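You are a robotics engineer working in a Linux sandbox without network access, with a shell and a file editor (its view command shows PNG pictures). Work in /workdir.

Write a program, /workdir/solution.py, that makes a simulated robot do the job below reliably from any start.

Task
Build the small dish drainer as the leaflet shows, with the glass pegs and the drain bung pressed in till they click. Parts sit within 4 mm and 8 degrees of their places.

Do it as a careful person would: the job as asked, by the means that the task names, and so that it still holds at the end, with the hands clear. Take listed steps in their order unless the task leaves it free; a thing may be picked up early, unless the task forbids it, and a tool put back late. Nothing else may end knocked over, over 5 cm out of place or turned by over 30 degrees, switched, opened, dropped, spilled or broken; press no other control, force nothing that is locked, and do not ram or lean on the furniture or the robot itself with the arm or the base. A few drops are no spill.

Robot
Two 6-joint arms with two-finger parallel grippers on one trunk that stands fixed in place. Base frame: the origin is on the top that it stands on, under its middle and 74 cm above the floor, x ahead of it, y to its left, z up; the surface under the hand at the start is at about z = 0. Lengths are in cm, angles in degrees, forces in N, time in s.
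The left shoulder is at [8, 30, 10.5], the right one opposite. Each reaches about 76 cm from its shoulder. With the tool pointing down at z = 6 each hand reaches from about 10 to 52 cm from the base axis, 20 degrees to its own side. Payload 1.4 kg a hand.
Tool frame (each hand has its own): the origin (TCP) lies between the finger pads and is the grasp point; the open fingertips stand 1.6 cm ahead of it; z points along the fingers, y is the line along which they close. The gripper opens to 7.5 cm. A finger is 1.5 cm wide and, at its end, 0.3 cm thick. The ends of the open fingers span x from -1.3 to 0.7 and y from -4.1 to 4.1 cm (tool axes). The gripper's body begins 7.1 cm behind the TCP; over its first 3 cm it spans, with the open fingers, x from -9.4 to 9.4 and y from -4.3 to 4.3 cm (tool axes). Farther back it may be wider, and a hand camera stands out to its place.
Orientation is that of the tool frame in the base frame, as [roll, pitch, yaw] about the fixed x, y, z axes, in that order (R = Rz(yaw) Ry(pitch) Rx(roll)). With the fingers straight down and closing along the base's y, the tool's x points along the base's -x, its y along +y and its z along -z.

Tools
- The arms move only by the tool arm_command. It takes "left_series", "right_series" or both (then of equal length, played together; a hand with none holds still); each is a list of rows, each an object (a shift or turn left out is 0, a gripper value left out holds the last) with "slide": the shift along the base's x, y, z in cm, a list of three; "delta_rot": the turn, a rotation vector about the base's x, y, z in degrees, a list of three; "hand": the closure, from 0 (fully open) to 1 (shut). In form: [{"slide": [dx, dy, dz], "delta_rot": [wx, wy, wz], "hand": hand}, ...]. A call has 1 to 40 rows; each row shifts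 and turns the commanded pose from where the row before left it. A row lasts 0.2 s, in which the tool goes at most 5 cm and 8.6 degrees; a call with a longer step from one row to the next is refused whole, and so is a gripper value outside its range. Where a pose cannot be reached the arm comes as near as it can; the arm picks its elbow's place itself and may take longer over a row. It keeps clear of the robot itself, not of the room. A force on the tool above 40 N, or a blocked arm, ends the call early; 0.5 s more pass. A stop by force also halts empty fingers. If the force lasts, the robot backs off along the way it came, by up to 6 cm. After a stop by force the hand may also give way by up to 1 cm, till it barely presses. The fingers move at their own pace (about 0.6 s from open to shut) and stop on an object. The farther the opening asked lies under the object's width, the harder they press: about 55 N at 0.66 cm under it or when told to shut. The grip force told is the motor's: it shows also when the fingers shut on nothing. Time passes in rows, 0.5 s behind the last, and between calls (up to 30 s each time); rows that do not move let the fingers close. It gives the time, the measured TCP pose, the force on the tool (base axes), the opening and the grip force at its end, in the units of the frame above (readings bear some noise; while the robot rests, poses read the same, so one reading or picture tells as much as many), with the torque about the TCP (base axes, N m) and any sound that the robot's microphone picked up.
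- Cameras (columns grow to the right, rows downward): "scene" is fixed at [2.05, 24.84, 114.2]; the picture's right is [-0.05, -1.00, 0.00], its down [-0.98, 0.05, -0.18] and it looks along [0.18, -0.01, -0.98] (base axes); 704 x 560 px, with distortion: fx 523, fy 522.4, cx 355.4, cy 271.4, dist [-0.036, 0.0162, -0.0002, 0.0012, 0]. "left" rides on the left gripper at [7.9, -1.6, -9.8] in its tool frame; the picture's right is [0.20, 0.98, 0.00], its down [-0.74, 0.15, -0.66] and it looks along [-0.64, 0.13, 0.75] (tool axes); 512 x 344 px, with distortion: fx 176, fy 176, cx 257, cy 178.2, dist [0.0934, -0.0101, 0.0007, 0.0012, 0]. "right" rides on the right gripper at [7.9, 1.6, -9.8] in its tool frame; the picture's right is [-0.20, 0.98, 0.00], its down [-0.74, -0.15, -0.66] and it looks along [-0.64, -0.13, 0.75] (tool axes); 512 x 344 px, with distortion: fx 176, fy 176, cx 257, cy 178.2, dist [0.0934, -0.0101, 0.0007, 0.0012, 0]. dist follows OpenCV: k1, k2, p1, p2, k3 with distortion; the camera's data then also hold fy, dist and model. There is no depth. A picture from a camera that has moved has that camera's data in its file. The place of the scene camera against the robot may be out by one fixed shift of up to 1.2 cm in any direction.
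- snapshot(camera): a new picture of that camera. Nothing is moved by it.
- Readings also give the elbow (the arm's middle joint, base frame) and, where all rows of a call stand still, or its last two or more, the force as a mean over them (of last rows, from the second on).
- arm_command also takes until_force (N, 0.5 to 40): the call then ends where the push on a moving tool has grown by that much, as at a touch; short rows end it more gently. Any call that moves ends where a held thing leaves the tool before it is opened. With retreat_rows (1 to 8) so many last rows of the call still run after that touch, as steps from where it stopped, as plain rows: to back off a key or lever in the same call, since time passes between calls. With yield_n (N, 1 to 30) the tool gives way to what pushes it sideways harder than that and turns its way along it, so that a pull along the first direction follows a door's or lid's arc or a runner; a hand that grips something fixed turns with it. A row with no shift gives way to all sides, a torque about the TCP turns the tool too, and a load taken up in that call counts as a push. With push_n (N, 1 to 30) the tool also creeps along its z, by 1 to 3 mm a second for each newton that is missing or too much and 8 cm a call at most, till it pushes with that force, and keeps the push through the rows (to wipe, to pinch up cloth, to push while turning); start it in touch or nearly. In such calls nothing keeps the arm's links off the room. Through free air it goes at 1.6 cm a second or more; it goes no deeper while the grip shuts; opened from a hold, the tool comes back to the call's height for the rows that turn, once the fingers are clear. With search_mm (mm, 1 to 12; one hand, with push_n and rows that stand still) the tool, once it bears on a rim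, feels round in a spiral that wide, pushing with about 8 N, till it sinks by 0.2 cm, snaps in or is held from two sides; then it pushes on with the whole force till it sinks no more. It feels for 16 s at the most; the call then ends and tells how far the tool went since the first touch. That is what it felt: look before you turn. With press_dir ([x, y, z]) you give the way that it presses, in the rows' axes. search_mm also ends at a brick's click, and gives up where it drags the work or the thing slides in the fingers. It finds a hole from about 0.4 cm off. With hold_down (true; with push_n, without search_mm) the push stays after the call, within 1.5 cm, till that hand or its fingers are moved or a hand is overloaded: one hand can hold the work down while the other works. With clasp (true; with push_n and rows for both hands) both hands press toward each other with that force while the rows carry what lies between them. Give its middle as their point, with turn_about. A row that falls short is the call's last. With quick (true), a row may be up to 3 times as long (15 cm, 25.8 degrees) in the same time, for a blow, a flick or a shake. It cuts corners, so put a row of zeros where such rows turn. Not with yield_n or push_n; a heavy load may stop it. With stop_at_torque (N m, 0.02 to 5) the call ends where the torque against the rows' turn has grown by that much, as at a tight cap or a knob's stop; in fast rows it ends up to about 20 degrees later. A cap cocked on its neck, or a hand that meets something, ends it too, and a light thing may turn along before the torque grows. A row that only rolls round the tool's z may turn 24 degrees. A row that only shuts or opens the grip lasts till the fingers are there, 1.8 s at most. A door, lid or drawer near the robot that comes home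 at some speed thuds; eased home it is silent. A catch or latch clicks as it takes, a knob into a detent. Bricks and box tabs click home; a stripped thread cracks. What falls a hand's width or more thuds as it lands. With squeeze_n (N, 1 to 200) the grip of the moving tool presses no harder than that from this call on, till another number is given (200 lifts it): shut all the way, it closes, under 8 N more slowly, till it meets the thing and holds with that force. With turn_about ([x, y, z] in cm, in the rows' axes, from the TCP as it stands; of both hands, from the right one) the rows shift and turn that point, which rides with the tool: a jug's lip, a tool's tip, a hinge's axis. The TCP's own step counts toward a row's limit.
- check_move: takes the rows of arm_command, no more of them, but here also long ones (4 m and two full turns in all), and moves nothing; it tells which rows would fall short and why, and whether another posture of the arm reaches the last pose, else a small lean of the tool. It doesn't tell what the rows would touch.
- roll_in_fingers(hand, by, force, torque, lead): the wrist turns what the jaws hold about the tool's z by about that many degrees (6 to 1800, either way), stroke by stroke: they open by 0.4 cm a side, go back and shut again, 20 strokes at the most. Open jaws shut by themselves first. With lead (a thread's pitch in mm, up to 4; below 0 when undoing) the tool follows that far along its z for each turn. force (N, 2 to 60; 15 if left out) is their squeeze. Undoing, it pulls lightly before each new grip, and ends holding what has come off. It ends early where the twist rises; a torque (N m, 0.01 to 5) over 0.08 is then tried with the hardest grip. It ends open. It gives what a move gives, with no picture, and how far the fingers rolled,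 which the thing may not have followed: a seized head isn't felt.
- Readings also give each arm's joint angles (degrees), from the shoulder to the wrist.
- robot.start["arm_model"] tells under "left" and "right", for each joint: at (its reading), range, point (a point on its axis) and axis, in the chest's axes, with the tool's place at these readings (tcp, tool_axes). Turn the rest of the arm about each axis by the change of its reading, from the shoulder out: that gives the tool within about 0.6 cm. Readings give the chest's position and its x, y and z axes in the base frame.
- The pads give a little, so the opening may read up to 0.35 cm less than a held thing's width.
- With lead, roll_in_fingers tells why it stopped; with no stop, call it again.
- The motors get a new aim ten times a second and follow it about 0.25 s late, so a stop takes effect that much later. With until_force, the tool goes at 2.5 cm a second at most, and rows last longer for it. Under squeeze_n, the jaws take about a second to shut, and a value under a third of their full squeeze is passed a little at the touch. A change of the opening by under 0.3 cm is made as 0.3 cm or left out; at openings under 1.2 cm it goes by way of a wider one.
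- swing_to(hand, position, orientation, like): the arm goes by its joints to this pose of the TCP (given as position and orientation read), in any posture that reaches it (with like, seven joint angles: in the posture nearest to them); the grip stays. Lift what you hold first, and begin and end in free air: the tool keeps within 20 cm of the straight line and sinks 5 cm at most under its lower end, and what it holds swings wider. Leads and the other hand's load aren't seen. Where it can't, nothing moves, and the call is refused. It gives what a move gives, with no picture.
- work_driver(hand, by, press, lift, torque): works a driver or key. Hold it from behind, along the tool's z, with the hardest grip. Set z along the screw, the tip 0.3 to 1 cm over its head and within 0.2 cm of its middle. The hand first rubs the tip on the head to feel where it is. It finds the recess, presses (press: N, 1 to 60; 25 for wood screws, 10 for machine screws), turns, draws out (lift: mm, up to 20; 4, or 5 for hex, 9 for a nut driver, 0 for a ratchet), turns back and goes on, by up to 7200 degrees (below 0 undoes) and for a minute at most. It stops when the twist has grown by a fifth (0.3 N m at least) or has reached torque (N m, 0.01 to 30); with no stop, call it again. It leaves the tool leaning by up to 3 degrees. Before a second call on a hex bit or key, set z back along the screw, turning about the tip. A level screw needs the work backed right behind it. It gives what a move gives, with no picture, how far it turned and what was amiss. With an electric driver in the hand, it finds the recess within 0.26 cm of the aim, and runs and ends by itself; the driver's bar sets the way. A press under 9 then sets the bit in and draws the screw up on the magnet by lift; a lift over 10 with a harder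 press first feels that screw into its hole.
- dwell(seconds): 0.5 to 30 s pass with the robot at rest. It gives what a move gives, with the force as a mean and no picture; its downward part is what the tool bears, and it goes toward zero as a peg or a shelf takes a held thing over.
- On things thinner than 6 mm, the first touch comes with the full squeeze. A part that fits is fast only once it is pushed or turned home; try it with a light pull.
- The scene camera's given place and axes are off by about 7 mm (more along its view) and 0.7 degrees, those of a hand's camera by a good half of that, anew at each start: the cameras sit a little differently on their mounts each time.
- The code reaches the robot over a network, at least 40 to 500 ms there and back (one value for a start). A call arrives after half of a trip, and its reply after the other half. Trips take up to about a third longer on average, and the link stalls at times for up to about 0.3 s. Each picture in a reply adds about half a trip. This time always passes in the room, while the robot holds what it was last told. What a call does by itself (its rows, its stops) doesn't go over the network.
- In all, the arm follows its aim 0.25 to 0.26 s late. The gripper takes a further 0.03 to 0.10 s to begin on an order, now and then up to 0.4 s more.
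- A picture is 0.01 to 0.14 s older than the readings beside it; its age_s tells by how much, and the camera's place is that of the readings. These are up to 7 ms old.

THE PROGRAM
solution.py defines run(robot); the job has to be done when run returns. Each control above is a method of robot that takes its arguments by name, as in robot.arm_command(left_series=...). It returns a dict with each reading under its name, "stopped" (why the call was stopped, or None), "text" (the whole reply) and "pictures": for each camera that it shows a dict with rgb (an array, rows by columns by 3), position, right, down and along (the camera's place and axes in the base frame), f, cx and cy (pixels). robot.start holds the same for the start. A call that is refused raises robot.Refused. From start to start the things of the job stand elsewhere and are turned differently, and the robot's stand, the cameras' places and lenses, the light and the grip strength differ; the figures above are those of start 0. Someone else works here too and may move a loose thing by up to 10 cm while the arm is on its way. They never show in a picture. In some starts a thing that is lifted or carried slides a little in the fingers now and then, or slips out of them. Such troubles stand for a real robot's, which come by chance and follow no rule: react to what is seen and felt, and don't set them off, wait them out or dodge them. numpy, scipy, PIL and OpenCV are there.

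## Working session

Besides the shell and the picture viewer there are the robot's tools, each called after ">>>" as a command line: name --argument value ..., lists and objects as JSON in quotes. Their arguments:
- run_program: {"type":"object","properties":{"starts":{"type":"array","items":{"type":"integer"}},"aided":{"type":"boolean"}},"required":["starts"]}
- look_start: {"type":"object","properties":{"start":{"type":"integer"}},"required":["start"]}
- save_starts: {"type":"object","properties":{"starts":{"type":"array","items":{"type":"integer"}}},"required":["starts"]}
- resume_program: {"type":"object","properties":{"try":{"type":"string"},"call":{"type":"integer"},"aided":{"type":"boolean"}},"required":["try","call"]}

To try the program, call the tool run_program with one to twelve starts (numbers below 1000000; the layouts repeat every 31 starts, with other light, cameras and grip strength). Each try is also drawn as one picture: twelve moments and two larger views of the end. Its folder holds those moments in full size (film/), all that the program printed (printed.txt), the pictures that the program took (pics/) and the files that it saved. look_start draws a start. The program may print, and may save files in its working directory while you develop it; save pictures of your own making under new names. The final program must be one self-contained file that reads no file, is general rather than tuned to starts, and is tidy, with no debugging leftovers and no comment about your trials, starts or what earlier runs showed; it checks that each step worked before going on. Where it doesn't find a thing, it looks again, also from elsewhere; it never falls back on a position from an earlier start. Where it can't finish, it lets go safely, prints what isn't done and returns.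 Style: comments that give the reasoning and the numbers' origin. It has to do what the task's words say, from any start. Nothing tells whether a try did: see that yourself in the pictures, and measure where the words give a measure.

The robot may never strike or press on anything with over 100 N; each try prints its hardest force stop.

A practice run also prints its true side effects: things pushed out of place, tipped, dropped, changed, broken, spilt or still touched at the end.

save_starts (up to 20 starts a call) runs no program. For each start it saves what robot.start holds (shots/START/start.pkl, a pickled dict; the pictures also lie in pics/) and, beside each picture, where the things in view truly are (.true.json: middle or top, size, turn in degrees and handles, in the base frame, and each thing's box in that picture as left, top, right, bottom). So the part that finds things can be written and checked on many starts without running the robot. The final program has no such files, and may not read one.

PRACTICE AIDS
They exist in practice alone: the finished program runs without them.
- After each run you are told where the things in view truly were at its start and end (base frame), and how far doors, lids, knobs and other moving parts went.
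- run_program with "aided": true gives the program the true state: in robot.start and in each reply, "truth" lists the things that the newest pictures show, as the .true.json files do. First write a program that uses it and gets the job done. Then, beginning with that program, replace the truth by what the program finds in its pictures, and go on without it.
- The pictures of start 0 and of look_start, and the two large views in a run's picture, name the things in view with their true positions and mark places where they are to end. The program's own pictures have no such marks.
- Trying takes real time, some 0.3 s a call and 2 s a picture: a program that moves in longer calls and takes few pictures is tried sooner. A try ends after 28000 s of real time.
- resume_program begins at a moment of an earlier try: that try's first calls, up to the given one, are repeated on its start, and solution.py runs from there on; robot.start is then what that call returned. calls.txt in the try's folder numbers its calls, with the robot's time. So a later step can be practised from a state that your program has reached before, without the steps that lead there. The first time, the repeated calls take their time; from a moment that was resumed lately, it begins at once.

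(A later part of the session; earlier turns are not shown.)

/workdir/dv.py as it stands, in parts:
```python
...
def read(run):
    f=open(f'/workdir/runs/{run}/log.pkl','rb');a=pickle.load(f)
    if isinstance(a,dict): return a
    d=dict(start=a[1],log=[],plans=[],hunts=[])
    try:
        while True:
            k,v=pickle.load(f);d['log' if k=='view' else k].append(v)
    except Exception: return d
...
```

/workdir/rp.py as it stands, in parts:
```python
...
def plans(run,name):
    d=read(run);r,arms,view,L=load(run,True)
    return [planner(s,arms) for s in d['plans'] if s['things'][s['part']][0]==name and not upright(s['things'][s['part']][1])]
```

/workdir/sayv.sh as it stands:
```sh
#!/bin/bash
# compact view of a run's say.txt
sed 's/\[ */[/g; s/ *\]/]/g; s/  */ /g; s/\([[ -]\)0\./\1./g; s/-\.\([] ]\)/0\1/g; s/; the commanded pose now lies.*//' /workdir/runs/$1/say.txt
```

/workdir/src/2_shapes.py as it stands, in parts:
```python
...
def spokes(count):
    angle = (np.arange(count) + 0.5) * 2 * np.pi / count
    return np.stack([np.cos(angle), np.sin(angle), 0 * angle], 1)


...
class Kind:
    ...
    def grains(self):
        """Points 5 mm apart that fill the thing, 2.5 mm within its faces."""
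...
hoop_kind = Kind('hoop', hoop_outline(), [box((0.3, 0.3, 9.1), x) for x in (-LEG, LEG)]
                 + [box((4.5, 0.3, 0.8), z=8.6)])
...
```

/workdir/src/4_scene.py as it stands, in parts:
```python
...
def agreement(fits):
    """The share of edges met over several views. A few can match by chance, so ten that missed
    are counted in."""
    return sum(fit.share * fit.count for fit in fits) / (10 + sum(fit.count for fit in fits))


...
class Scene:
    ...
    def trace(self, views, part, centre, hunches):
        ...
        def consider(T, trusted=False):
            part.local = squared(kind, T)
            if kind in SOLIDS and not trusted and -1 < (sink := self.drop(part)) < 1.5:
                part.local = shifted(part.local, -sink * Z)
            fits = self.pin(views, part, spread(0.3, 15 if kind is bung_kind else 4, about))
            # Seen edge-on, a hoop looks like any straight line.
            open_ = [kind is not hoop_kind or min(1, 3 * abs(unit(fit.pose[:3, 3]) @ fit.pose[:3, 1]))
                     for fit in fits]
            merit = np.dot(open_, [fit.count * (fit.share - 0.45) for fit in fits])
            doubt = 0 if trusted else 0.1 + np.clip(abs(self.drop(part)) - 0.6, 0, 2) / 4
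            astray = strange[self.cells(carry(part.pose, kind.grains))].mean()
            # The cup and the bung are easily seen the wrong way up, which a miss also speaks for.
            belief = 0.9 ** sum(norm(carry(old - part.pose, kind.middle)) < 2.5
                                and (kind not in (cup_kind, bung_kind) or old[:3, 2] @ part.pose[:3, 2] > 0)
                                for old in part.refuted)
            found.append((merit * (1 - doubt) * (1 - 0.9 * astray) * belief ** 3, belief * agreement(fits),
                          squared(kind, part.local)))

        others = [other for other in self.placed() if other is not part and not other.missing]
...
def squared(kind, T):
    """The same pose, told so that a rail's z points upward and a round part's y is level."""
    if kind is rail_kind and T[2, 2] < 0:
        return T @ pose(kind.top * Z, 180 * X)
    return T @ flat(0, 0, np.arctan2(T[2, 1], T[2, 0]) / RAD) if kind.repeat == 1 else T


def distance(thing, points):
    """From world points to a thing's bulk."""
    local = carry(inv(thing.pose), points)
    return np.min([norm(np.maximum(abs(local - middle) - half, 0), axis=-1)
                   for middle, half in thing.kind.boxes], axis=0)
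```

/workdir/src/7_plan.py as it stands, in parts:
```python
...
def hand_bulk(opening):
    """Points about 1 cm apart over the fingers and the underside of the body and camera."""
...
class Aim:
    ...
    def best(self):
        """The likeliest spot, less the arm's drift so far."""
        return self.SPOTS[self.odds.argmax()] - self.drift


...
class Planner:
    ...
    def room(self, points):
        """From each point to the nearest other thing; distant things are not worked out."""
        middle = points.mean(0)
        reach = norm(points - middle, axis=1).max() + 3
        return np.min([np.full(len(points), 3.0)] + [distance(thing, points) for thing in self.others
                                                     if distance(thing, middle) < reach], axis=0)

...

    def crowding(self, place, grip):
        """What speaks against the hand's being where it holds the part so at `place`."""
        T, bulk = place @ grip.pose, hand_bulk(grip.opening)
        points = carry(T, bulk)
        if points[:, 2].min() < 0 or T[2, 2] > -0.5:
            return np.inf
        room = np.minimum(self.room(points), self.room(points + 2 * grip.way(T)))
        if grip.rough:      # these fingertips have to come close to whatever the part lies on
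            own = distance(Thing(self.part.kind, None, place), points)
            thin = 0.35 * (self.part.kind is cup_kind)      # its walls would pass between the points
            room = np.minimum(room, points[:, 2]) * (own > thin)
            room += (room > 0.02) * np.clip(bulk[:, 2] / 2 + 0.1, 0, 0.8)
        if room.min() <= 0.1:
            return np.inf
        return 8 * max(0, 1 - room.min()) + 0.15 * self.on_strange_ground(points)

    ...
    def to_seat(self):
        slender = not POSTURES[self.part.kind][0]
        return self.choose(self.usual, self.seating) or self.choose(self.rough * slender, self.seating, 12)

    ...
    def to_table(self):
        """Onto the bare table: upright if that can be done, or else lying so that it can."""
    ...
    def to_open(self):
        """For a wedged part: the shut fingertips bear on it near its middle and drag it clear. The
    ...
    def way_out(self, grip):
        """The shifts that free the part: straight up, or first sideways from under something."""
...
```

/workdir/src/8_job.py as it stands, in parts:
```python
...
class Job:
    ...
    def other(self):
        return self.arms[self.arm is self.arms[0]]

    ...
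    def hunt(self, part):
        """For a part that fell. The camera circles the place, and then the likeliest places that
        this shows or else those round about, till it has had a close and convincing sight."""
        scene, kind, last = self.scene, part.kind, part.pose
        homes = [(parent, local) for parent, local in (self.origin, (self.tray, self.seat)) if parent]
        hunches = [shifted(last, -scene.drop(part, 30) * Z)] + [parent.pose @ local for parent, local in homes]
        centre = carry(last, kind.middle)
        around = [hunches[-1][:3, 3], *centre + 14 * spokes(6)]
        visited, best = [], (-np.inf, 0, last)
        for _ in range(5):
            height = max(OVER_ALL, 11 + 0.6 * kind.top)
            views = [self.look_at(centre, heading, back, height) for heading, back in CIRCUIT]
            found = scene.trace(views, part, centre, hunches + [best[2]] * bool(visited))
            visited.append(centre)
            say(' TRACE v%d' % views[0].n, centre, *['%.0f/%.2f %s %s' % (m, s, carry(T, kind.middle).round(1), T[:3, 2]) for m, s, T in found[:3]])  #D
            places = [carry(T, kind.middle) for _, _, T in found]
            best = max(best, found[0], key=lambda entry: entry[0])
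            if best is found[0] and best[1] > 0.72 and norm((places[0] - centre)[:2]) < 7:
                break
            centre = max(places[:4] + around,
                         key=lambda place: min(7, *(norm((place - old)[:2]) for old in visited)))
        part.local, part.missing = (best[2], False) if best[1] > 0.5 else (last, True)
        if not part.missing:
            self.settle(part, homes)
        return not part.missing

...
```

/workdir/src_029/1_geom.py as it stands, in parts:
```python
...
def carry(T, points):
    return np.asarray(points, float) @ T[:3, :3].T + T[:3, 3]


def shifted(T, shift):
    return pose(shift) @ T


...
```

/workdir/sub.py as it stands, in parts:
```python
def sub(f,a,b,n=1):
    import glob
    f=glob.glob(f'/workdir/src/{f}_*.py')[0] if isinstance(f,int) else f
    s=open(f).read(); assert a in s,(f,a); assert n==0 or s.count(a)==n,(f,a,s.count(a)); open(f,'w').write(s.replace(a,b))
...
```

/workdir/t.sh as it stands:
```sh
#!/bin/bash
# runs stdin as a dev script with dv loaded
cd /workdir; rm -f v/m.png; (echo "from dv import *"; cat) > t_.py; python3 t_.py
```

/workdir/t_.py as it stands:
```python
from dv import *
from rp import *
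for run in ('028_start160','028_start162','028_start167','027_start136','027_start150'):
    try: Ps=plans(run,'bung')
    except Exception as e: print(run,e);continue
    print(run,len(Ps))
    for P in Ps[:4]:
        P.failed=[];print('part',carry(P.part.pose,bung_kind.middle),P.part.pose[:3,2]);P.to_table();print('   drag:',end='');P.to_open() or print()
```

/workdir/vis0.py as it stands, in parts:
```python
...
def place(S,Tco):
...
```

View /workdir/runs/031_start185/film.png

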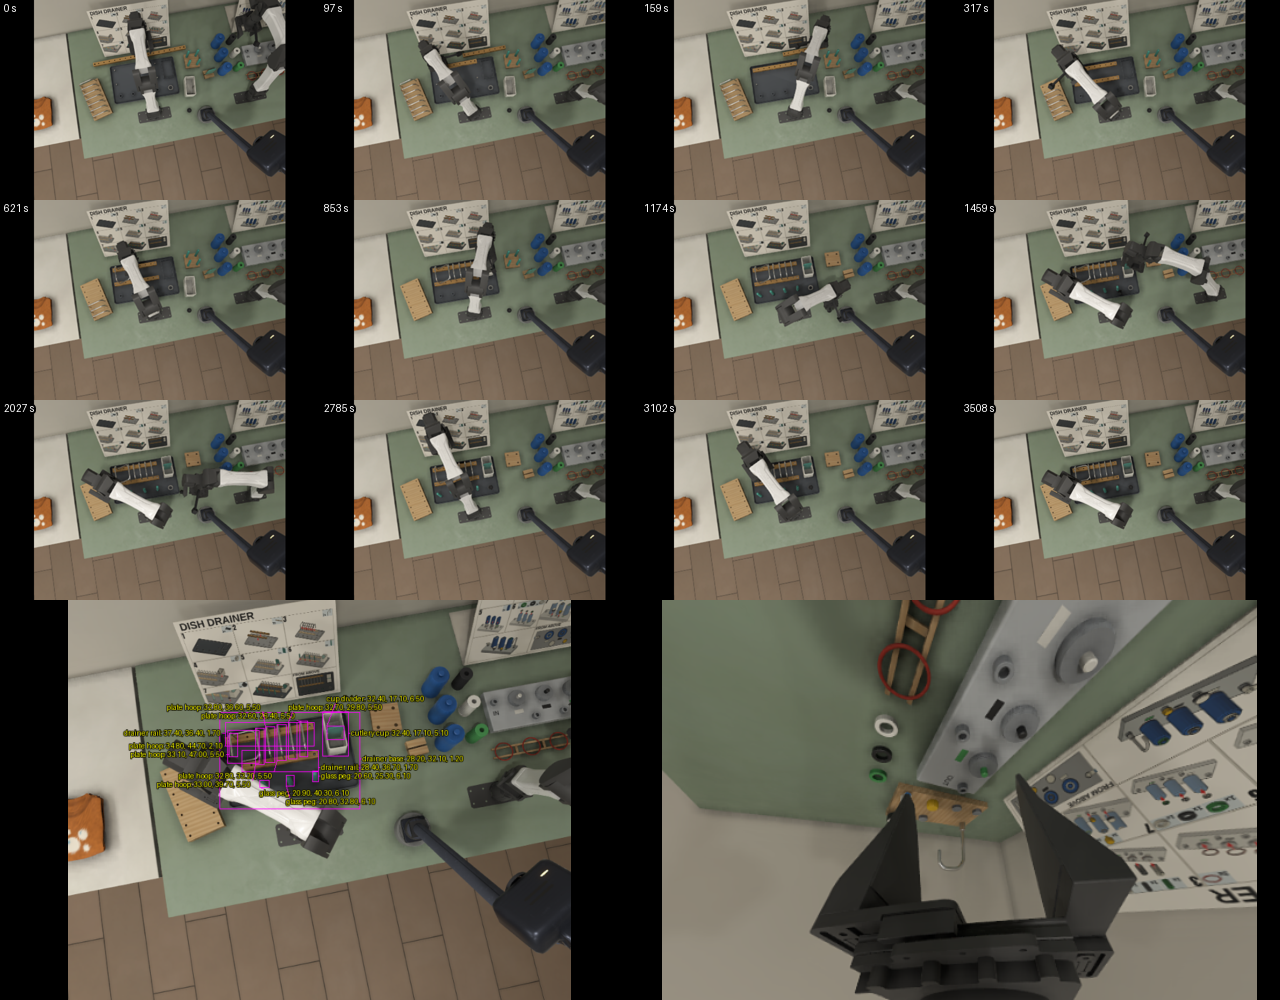

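```bash
cd /workdir && ./t.sh <<'E'
from rp import *
L=read('031_start185')['log']
last=None
for i,l in enumerate(L):
    t=l['truth']
    if not t: continue
    th=t['things'] if isinstance(t,dict) else t
    hs=sorted([(tuple(np.round(h['centre'],1)),h['tilt']) for h in th if 'hoop' in h['name'] and 38<h['centre'][1]<45.5 and 28<h['centre'][0]<38 and h['centre'][2]<9],key=lambda h:h[0][1])
    s=str([(list(map(float,c)),t) for c,t in hs])
    if hs and s!=last and i<300: print(i,l['call'],l['tag'],s)
    if hs: last=s
E
./sayv.sh 031_start185 | sed -n '/== hoop 1 186/,/== hoop 0 242/p' | cut -c1-230
```

```text
35 129 search hoop [([32.4, 43.3, 7.3], 0)]
44 153 shut hoop [([32.3, 43.3, 7.3], 0)]
47 160 align hoop [([33.0, 43.0, 8.5], 1)]
48 168 placed hoop [([32.8, 43.4, 5.5], 0)]
52 189 search hoop [([32.8, 41.9, 6.5], 25), ([32.9, 43.6, 5.5], 3)]
59 210 shut hoop [([32.8, 41.8, 6.6], 27), ([32.9, 43.5, 5.5], 3)]
64 229 align hoop [([32.9, 39.9, 8.4], 2), ([32.9, 42.7, 8.5], 35)]
65 242 placed hoop [([32.9, 39.7, 5.5], 4), ([33.2, 42.9, 5.8], 49)]
== hoop 1 186
 SEARCH hoop
 TRACE v52 [33.24 39.61 8.54] 171/0.85 [33.4 41.7 6.4] [.01 .43 .9] 171/0.85 [33.4 41.7 6.4] [.01 .43 .9] 153/0.86 [33.5 41.6 6.3] [.01 .44 .9]
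 LIES [33.43 41.67 6.37] [.01 .43 .9] sink -1.00
 plan 3.5 left grip 3.3 axis [.31 -.01 -.95] to [33.44 39.81 .8] [. . 1.] [.32 .4 -.86]
 L0.08 stoop [.08 -.06 .38 -.03 -.65 .22] [.04 -.07 -.38] [.2 .1 1.3]

 pinched .78 .78 raw [-.16 -.04 -.36 .78 -.18 -.87] shut .49 [-.16 0 -.36 .96 -.19 -.31] axis [.32 0 -.95] x [-.95 .03 -.32] [-26.98 1.24 106.18 57.57 81.66 -28.17]
 inhand v60 .76 83 [.06 -.03 -.05 .12 -.37 -.64] .49
 v61 base .98 388 [-.08 .09 -.01 -.31 .35 .] site .99 338 [. 0 .01 . . 0]
 v62 base .99 319 [-.16 -.02 .04 -.12 .21 -.02] site 1.00 279 [0 0 . . .01 0] held .86 .84 83 [.04 .01 .01 .12 -.01 .1] [.04 .01 -.17 .04 -.13 .08] off [.01 -.09 4.01 -.28 -.14 .28]
 L0.26 v63 base .98 310 [-.19 -.05 .05 -.11 .24 .15] site .98 280 [0 0 . . .01 0] held .92 .87 83 [.03 .01 .02 .06 .06 .09] [0 .01 .08 .29 .2 .13] off [.09 .06 3.38 .75 -.22 .8]
 L0.06 >223 t480 l p [33.78 39.67 11.55] z [.32 .42 -.85] F [-2.1 1. -2.4] op .49 {'until_force': 4} stopped in row 23 (left hand): the force on the tool changed by as much as was asked 
 PECK [. .] [-.04 .18 .93 -.05 -.52 .02] [-2.1 1. -2.4] .49
 L0.37 L0.07 >227 t488 l p [33.56 39.65 12.36] z [.31 .43 -.85] F [-.2 -.1 .6] op .49 {'until_force': 4} stopped in row 6 (left hand): the force on the tool changed by as much as was asked 
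 PECK [.01 -.09] [-.06 -.18 1.73 .18 .25 .05] [-.2 -.1 .6] .49
 v64 base .98 343 [-.16 -.01 .05 -.09 .13 .14] site .97 311 [0 0 .01 .01 .01 .] held .88 .87 83 [.05 -.07 .02 -.23 -.1 .09] [.05 -.07 .02 -.16 -.17 .07] off [-.09 -.11 2.65 -.23 .1 -.06]
 L0.35 L0.11 >232 t498 l p [33.65 39.61 12.37] z [.31 .43 -.85] F [-3.3 .4 -1.3] op .49 {'until_force': 4} stopped in row 7 (left hand): the force on the tool changed by as much as was asked 
 PECK [.07 -.01] [.12 -.1 1.73 -.08 .24 -.17] [-3.3 .4 -1.3] .49
 L0.40 L0.08 >236 t508 l p [33.84 39.8 11.44] z [.31 .42 -.85] F [1.3 -.3 .2] op .49 {'until_force': 4} stopped in row 13 (left hand): the force on the tool changed by as much as was asked 
 PECK [-.04 .02] [-.04 .1 .8 -.29 .17 -.13] [1.3 -.3 .2] .49
 >237 t510 l p [33.84 39.68 10.73] z [.31 .43 -.85] F [.3 -.7 3.5] op .49 {'until_force': 5} 
 DOWN [.12 -.06 .07 -.11 .04 -.27]
NOTE not home
== hoop 2 240
 v65 base .97 275 [.06 -.17 .01 -.11 -.04 .12] placed .86 84 [.04 -.1 -.32 1.49 -.51 .05] height -.27
== hoop 0 242
```

```bash
cd /workdir && grep -n "hoop_kind = \|^BAR\|^LEG\|BAR,\|WIRE" src/2_shapes.py | head; sed -n '/^def hoop_/,/^$/p' src/2_shapes.py; grep -n -A6 "hoop_kind = " src/2_shapes.py; ./t.sh <<'E'
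from rp import *
P=plans('031_start185','hoop')[0]
arm,grip,goal=P.to_seat()
print(P.way_out(grip))
part=P.part
points = np.vstack([carry(part.pose, part.kind.grains[::3]), carry(part.pose @ grip.pose, hand_bulk(grip.width))[::2]])
for slide in [0*X]+[l*w for l in (1.5,3) for w in spokes(12)]:
    steps = [0.8 * Z + share * slide for share in np.linspace(0, 1, 1 + int(2 * norm(slide)))]
    n=len(steps)
    steps += [steps[-1] + up * Z for up in np.arange(0.5, 12, 0.5)]
    r=[P.room(points+s).min() for s in steps]
    print(slide.round(1), np.round(r[:n],1), np.round(r[n:n+12],1))
E
```

```text
100:LEG, BAR, WIRE = 4.5, 9.1, 0.26                 # a hoop: half its span, its bar's height, its radius
131:        edges.bar(a, b, WIRE, ANY)
133:        edges.dome((x, 0, WIRE), WIRE, ANY, -1, 8)
265:hoop_kind = Kind('hoop', hoop_outline(), [box((0.3, 0.3, 9.1), x) for x in (-LEG, LEG)]
def hoop_outline():
    """Two legs, shoulders of 2 cm radius and a level bar."""
    edges, angle = Outline(), np.linspace(0, np.pi / 2, 6)
    half = np.c_[np.r_[LEG, LEG - 2 + 2 * np.cos(angle)], np.zeros(7), np.r_[0, BAR - 2 + 2 * np.sin(angle)]]
    path = np.vstack([half, half[::-1] * (-1, 1, 1)])
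    for a, b in zip(path, path[1:]):
        edges.bar(a, b, WIRE, ANY)
    for x in (-LEG, LEG):
        edges.dome((x, 0, WIRE), WIRE, ANY, -1, 8)
    return edges

265:hoop_kind = Kind('hoop', hoop_outline(), [box((0.3, 0.3, 9.1), x) for x in (-LEG, LEG)]
266-                 + [box((4.5, 0.3, 0.8), z=8.6)])
267-cup_kind = Kind('cup', cup_outline(), [box((2.8, 5.5, 0.25))]
268-                + [box((0.13, 5.5, 8.5), x) for x in (-2.67, 2.67)]
269-                + [box((2.8, 0.13, 8.5), y=y) for y in (-5.37, 5.37)],
270-                [(sheet(2.4, 5.1, 8), 'white', 0.5), (sheet(2.4, 5.1, 0.5), 'white', 0.5),
271-                 (border(4, 6.7, 0), 'table', 0.4), (border(4, 6.7, 8), 'white', -0.5)])
 plan 3.5 left grip 3.3 axis [ 0.31 -0.01 -0.95] to [33.44 39.81  0.8 ] [0. 0. 1.] [ 0.32  0.4  -0.86]
[array([0. , 0. , 0.8]), array([ 0.78, -2.9 ,  0.  ]), array([0., 0., 4.])]
[0. 0. 0.] [0.] [0.1 0.4 0.5 0.7 0.9 1.2 1.3 1.6 1.8 2.  2.2 2.4]
[1.4 0.4 0. ] [0. 0. 0. 0.] [0.  0.1 0.1 0.3 0.6 0.8 1.  1.2 1.5 1.6 1.8 2.1]
[1.1 1.1 0. ] [0.  0.  0.  0.4] [0.3 0.  0.  0.  0.1 0.1 0.4 0.7 0.8 1.  1.3 1.5]
[0.4 1.4 0. ] [0. 0. 0. 0.] [0.  0.  0.  0.  0.  0.  0.1 0.4 0.5 0.7 1.  1.1]
[-0.4  1.4  0. ] [0.  0.  0.  0.2] [0.2 0.2 0.2 0.1 0.  0.1 0.4 0.4 0.4 0.8 1.1 1.1]
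[-1.1  1.1  0. ] [0.  0.  0.3 0.6] [0.3 0.  0.  0.2 0.1 0.2 0.6 0.8 0.8 1.1 1.4 1.5]
[-1.4  0.4  0. ] [0. 0. 0. 0.] [0.3 0.2 0.2 0.5 0.8 0.8 1.  1.4 1.5 1.6 1.9 2.2]
[-1.4 -0.4  0. ] [0.  0.  0.1 0.2] [0.5 0.9 0.9 1.  1.3 1.6 1.7 1.9 2.2 2.4 2.6 2.8]
[-1.1 -1.1  0. ] [0.  0.2 0.4 0.4] [0.9 1.3 1.6 1.7 1.9 2.2 2.3 2.5 2.8 3.  3.  3. ]
[-0.4 -1.4  0. ] [0.  0.3 0.4 0.5] [0.9 1.4 1.8 2.  2.2 2.4 2.7 2.8 3.  3.  3.  3. ]
[ 0.4 -1.4  0. ] [0.  0.4 0.5] [0.9 1.4 1.8 2.  2.2 2.4 2.7 2.8 3.  3.  3.  3. ]
[ 1.1 -1.1  0. ] [0.  0.4 0.4] [0.9 1.2 1.4 1.6 1.8 2.1 2.3 2.5 2.7 2.9 3.  3. ]
[ 1.4 -0.4  0. ] [0.  0.2 0.3 0.4] [0.4 0.6 0.9 1.  1.2 1.5 1.7 1.9 2.1 2.3 2.5 2.7]
[2.9 0.8 0. ] [0.  0.  0.  0.  0.  0.  0.2] [0.2 0.  0.  0.  0.4 0.4 0.6 0.8 1.  1.2 1.4 1.7]
[2.1 2.1 0. ] [0.  0.  0.  0.4 0.6 0.5 0.4] [0.9 0.8 0.7 0.4 0.2 0.1 0.  0.  0.  0.2 0.4 0.5]
[0.8 2.9 0. ] [0.  0.  0.  0.  0.1 0.2 0.3] [0.3 0.3 0.3 0.3 0.3 0.3 0.3 0.2 0.2 0.  0.  0. ]
[-0.8  2.9  0. ] [0.  0.  0.  0.2 0.3 0.4 0.3] [0.5 0.6 0.6 0.6 0.6 0.6 0.4 0.4 0.4 0.  0.  0.3]
[-2.1  2.1  0. ] [0.  0.  0.3 0.6 0.7 0.6 0.4] [0.9 0.9 0.7 0.3 0.3 0.3 0.  0.  0.2 0.4 0.4 0.5]
[-2.9  0.8  0. ] [0.  0.  0.  0.  0.1 0.2 0.3] [0.3 0.  0.  0.4 0.5 0.5 0.7 1.1 1.2 1.3 1.7 1.8]
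[-2.9 -0.8  0. ] [0.  0.  0.1 0.2 0.4 0.4 0.4] [0.8 1.1 1.4 1.4 1.7 2.  2.1 2.3 2.6 2.8 2.9 3. ]
[-2.1 -2.1  0. ] [0.  0.2 0.4 0.4 0.5 0.7 1. ] [1.3 1.7 2.1 2.6 2.9 3.  3.  3.  3.  3.  3.  3. ]
[-0.8 -2.9  0. ] [0.  0.3 0.4 0.5 0.6 0.6 0.6] [1.1 1.6 2.1 2.6 3.  3.  3.  3.  3.  3.  3.  3. ]
[ 0.8 -2.9  0. ] [0.  0.4 0.4 0.6 0.6 0.6] [1.1 1.6 2.1 2.6 3.  3.  3.  3.  3.  3.  3.  3. ]
[ 2.1 -2.1  0. ] [0.  0.2 0.4 0.4 0.6 0.9] [1.2 1.6 2.1 2.5 2.8 3.  3.  3.  3.  3.  3.  3. ]
[ 2.9 -0.8  0. ] [0.  0.2 0.3 0.4 0.4 0.4 0.4] [0.8 0.9 1.2 1.3 1.5 1.8 2.  2.2 2.4 2.7 2.8 3. ]
```

```bash
cd /workdir && ./t.sh <<'E'
from rp import *
L=read('031_start185')['log']
for i in range(58,67):
    l=L[i];t=l['truth'];th=t['things'] if isinstance(t,dict) else t
    print(i,l['call'],l['tag'],[([float(x) for x in np.round(h['centre'],1)],h['tilt']) for h in th if 'hoop' in h['name'] and h['centre'][1]<55])
ims=[L[i]['pic']['rgb'] for i in (59,60,61,62,64,65)]
cv2.imwrite('v/m.png',np.vstack([np.hstack(ims[:3]),np.hstack(ims[3:])])[...,::-1])
E
```

```text
58 201 search hoop [([32.8, 41.9, 6.5], 25), ([32.9, 43.6, 5.5], 3), ([32.9, 46.7, 5.5], 0)]
59 210 shut hoop [([32.8, 41.8, 6.6], 27), ([32.9, 43.5, 5.5], 3), ([32.9, 46.7, 5.5], 0)]
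60 215 held hoop [([33.9, 39.0, 18.3], 26), ([33.9, 41.5, 17.2], 9), ([33.1, 46.7, 5.5], 0)]
61 217 over hoop [([29.3, 40.1, 18.9], 2), ([29.3, 42.8, 19.0], 33), ([33.1, 46.7, 5.5], 0)]
62 219 align hoop [([33.0, 39.9, 9.7], 1), ([33.0, 42.6, 9.8], 34), ([33.1, 46.7, 5.5], 0)]
63 221 align hoop [([33.1, 39.9, 9.1], 1), ([33.0, 42.6, 9.2], 35), ([33.1, 46.7, 5.5], 0)]
64 229 align hoop [([32.9, 39.9, 8.4], 2), ([32.9, 42.7, 8.5], 35), ([33.1, 46.7, 5.5], 0)]
65 242 placed hoop [([32.9, 39.7, 5.5], 4), ([33.2, 42.9, 5.8], 49), ([33.1, 47.0, 5.5], 3)]
66 246 hover hoop [([32.9, 39.7, 5.5], 4), ([33.2, 42.9, 5.8], 49), ([33.1, 47.0, 5.5], 3)]
```

View /workdir/v/m.png

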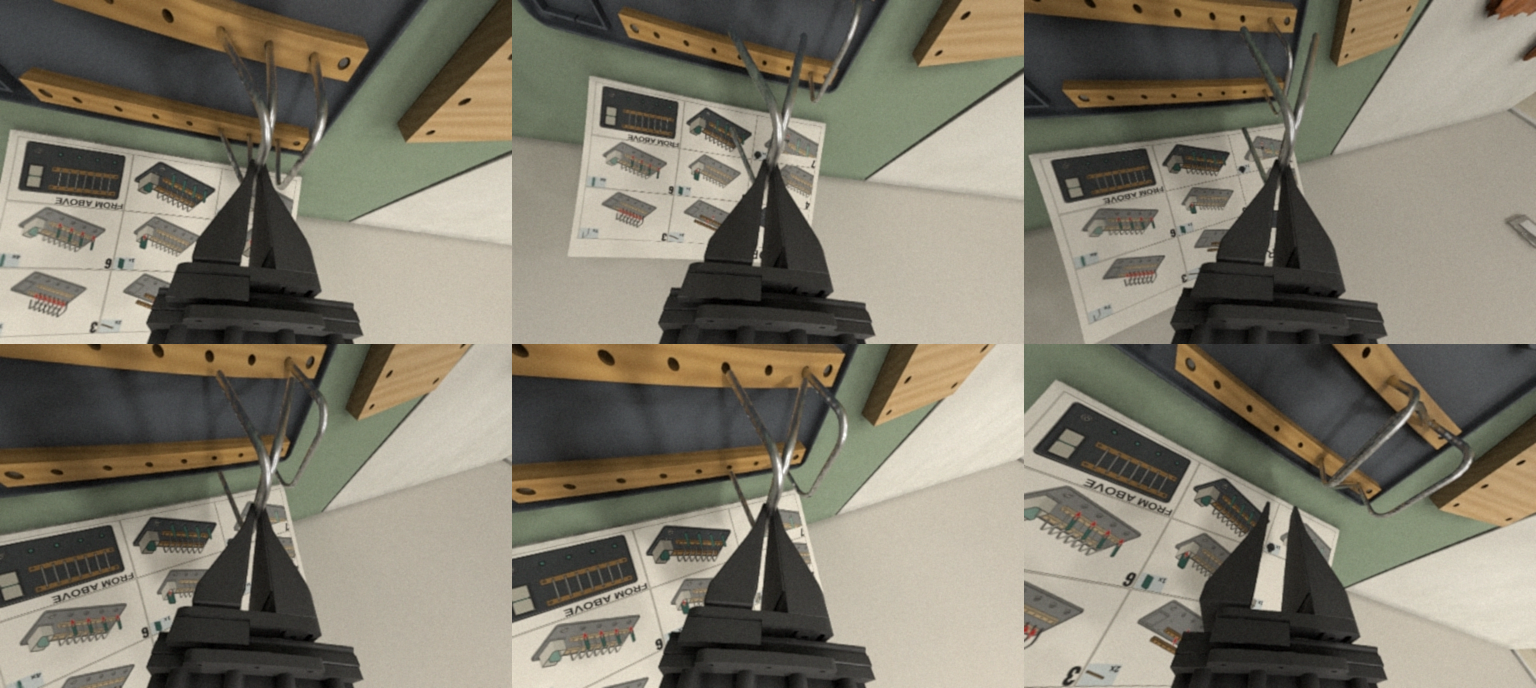

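```bash
cd /workdir && python3 - <<'E'
from sub import *
sub(7, """        if room.min() <= 0.1:
            return np.inf
        return 8 * max""", """        if room.min() <= 0.1 or grip.wire.any() and self.catches_neighbour(T):
            return np.inf
        return 8 * max""")
sub(7, """    def crowding(self, place, grip):
""", """    def catches_neighbour(self, tool):
        \"\"\"Whether the pads would also close on a hoop that the wanted one leans on. The fingertips
        go about 3 mm past their place.\"\"\"
        between = carry(shifted(tool, -0.3 * Z), [(x, 0, z) for x in (-1, -0.2, 0.6) for z in (1.6, 1.1, 0.6, 0)])
        return any(distance(other, between).min() < 0.1 for other in self.others if other.kind is hoop_kind)

    def crowding(self, place, grip):
""")
sub(4, """            found.append((merit * (1 - doubt) * (1 - 0.9 * astray) * belief ** 3, belief * agreement(fits),
                          squared(kind, part.local)))
""", """            merit *= np.exp(-norm(carry(part.pose - hunches[0], kind.middle)[:2]) / 40)
            found.append((merit * (1 - doubt) * (1 - 0.9 * astray) * belief ** 3, belief * agreement(fits),
                          squared(kind, part.local)))
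""")
sub(4, """        best first. The `hunches` are tried along with what its colour suggests.\"\"\"""",
"""        best first. The `hunches` are tried along with what its colour suggests. The first one is
        where it fell, and places count for less the farther they are from that.\"\"\"""")
sub(8, """            if best is found[0] and best[1] > 0.72 and norm((places[0] - centre)[:2]) < 7:
                break
""", """            if best[1] > 0.72 and norm((carry(best[2], kind.middle) - visited)[:, :2], axis=1).min() < 7:
                break
""")
E
grep -n "^def carry" -A4 src/1_geom.py; cat t.sh; cat falls.py; ./t.sh <<'E'
from rp import *
import glob,os
for run in sorted(os.path.basename(p) for p in glob.glob('runs/0[23][158]_start*')+glob.glob('runs/027_start*')):
    if run[:3] not in ('028','031'): continue
    try: Ps=plans(run,'hoop')
    except Exception as e: print(run,'ERR',e); continue
    for k,P in enumerate(Ps[:2]):
        T=P.part.pose
        if carry(T,hoop_kind.middle)[2]<4: continue
        print(run,k,carry(T,hoop_kind.middle).round(1),T[:3,2].round(2))
        r=P.to_seat() or P.to_table() or P.to_open()
        print('   ->',r and (type(r[1]).__name__, r[1].leg, (T@r[1].pose)[:3,3].round(1)))
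E
```

```text
57:def carry(T, points):
58-    return np.asarray(points, float) @ T[:3, :3].T + T[:3, 3]
59-
60-
61-def shifted(T, shift):
#!/bin/bash
# runs stdin as a dev script with dv loaded
cd /workdir; rm -f v/m.png; (echo "from dv import *"; cat) > t_.py; python3 t_.py
import glob,re,sys
for kind in sys.argv[2:]:
  print('##',kind)
  for f in sorted(glob.glob(f'runs/{sys.argv[1]}_*/say.txt')):
    s=re.sub(r'\[ +','[',re.sub(r' +',' ',open(f).read()))
    B=s.split('\n== ')[1:];skip=-1
    for i,b in enumerate(B):
        if i>skip and b.startswith(kind) and re.search(kind+' (was dropped|slipped)',b):
            j=i+1;ev=[]
            while j<len(B) and B[j].startswith(kind) and not B[j].startswith(kind+' 0'):
                t=re.findall(r'TROUBLE (.*)',B[j]);t=t[0] if t else 'ok'
                ev.append('D' if 'wedged' in t else 'M' if 'between' in t else 'S' if 'slipped' in t else 'X' if 'neither' in t else 'N' if 'not found' in t else 'o' if t=='ok' else '?');j+=1
            skip=j-1
            l=re.findall(r'(LIES .*|HOME \w+)',B[i+1]) if i+1<len(B) else ''
            d=re.findall(r'DROP \w+ (\d) (.*?\])',b)
            end=open(f.replace('say','printed')).read().strip().split('\n')[-1]
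            print(f[5:17],d[0][0] if d else 'REAL',*l[:1],''.join(ev),'FAILED' if 'Not done' in end and kind in end else '' if 'All' in end or 'Not done' in end else 'cut')
028_start166 0 [29.4 46.1  6.2] [0.03 0.42 0.91]
 plan 11.6 left grip 4.4 axis [ 0.55 -0.08 -0.83] to [29.82 44.07  0.8 ] [0. 0. 1.] [ 0.53  0.37 -0.76]
   -> ('Grip', np.float64(0.0), array([29.1, 48. , 11.7]))
028_start168 0 [24.6 66.3  7.8] [-0.82 -0.57 -0.06]
 plan 4.9 left grip 3.2 axis [ 0.53  0.36 -0.77] to [28.06 38.89  0.8 ] [0. 0. 1.] [ 0.8  -0.03 -0.6 ]
   -> ('Grip', np.float64(4.5), array([25.1, 62.1, 11.7]))
028_start169 0 [23.  65.7  5.8] [ 0.65 -0.02 -0.76]
   -> None
028_start169 1 [17.8 66.3  7.6] [ 0.47 -0.12  0.87]
 plan 4.0 left grip 2.6 axis [ 0.06  0.3  -0.95] to [30.72 46.76  0.8 ] [0. 0. 1.] [ 0.31 -0.45 -0.84]
   -> ('Grip', np.float64(0.0), array([19.8, 65.9, 12.2]))
028_start171 0 [50.5 10.6  5.7] [ 0.   -1.    0.02]
 plan 2.4 left grip 1.3 axis [ 0.3  -0.17 -0.94] to [47.54 14.7   5.63] [ 0.   -1.    0.02] [ 0.3  -0.17 -0.94]
   -> ('Drag', 0, array([49.8, 11.5, 12.4]))
028_start171 1 [50.9  9.2  4.9] [ 0.07 -0.99 -0.09]
 plan 3.8 left grip 2.6 axis [ 0.29 -0.5  -0.82] to [48.91 11.41  5.32] [ 0.07 -0.99 -0.09] [ 0.29 -0.5  -0.82]
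   -> ('Drag', 0, array([50.1, 10.5, 11.6]))
031_start180 1 [28.7 55.4  4.3] [-0.94  0.31  0.11]
   -> None
031_start182 0 [50.4 48.2  4.9] [0.   1.   0.01]
 plan 7.0 left grip 3.5 axis [ 0.57 -0.   -0.82] to [49.78 46.45  4.85] [0.   1.   0.01] [ 0.57 -0.   -0.82]
   -> ('Drag', 0, array([52.7, 49.8, 10.7]))
031_start185 0 [33.4 41.7  6.4] [0.01 0.43 0.9 ]
 plan 3.2 left grip 1.6 axis [ 0.3   0.17 -0.94] to [28.39 36.3   2.13] [0.01 0.43 0.9 ] [ 0.3   0.17 -0.94]
   -> ('Drag', 0, array([33.7, 43.6, 12.6]))
031_start185 1 [49.  23.7  4.6] [0.02 1.   0.02]
 plan 2.5 left grip 1.4 axis [ 0.34  0.   -0.94] to [47.23 21.5   4.49] [0.02 1.   0.02] [ 0.34  0.   -0.94]
   -> ('Drag', 0, array([50.5, 23.7, 11.1]))
```

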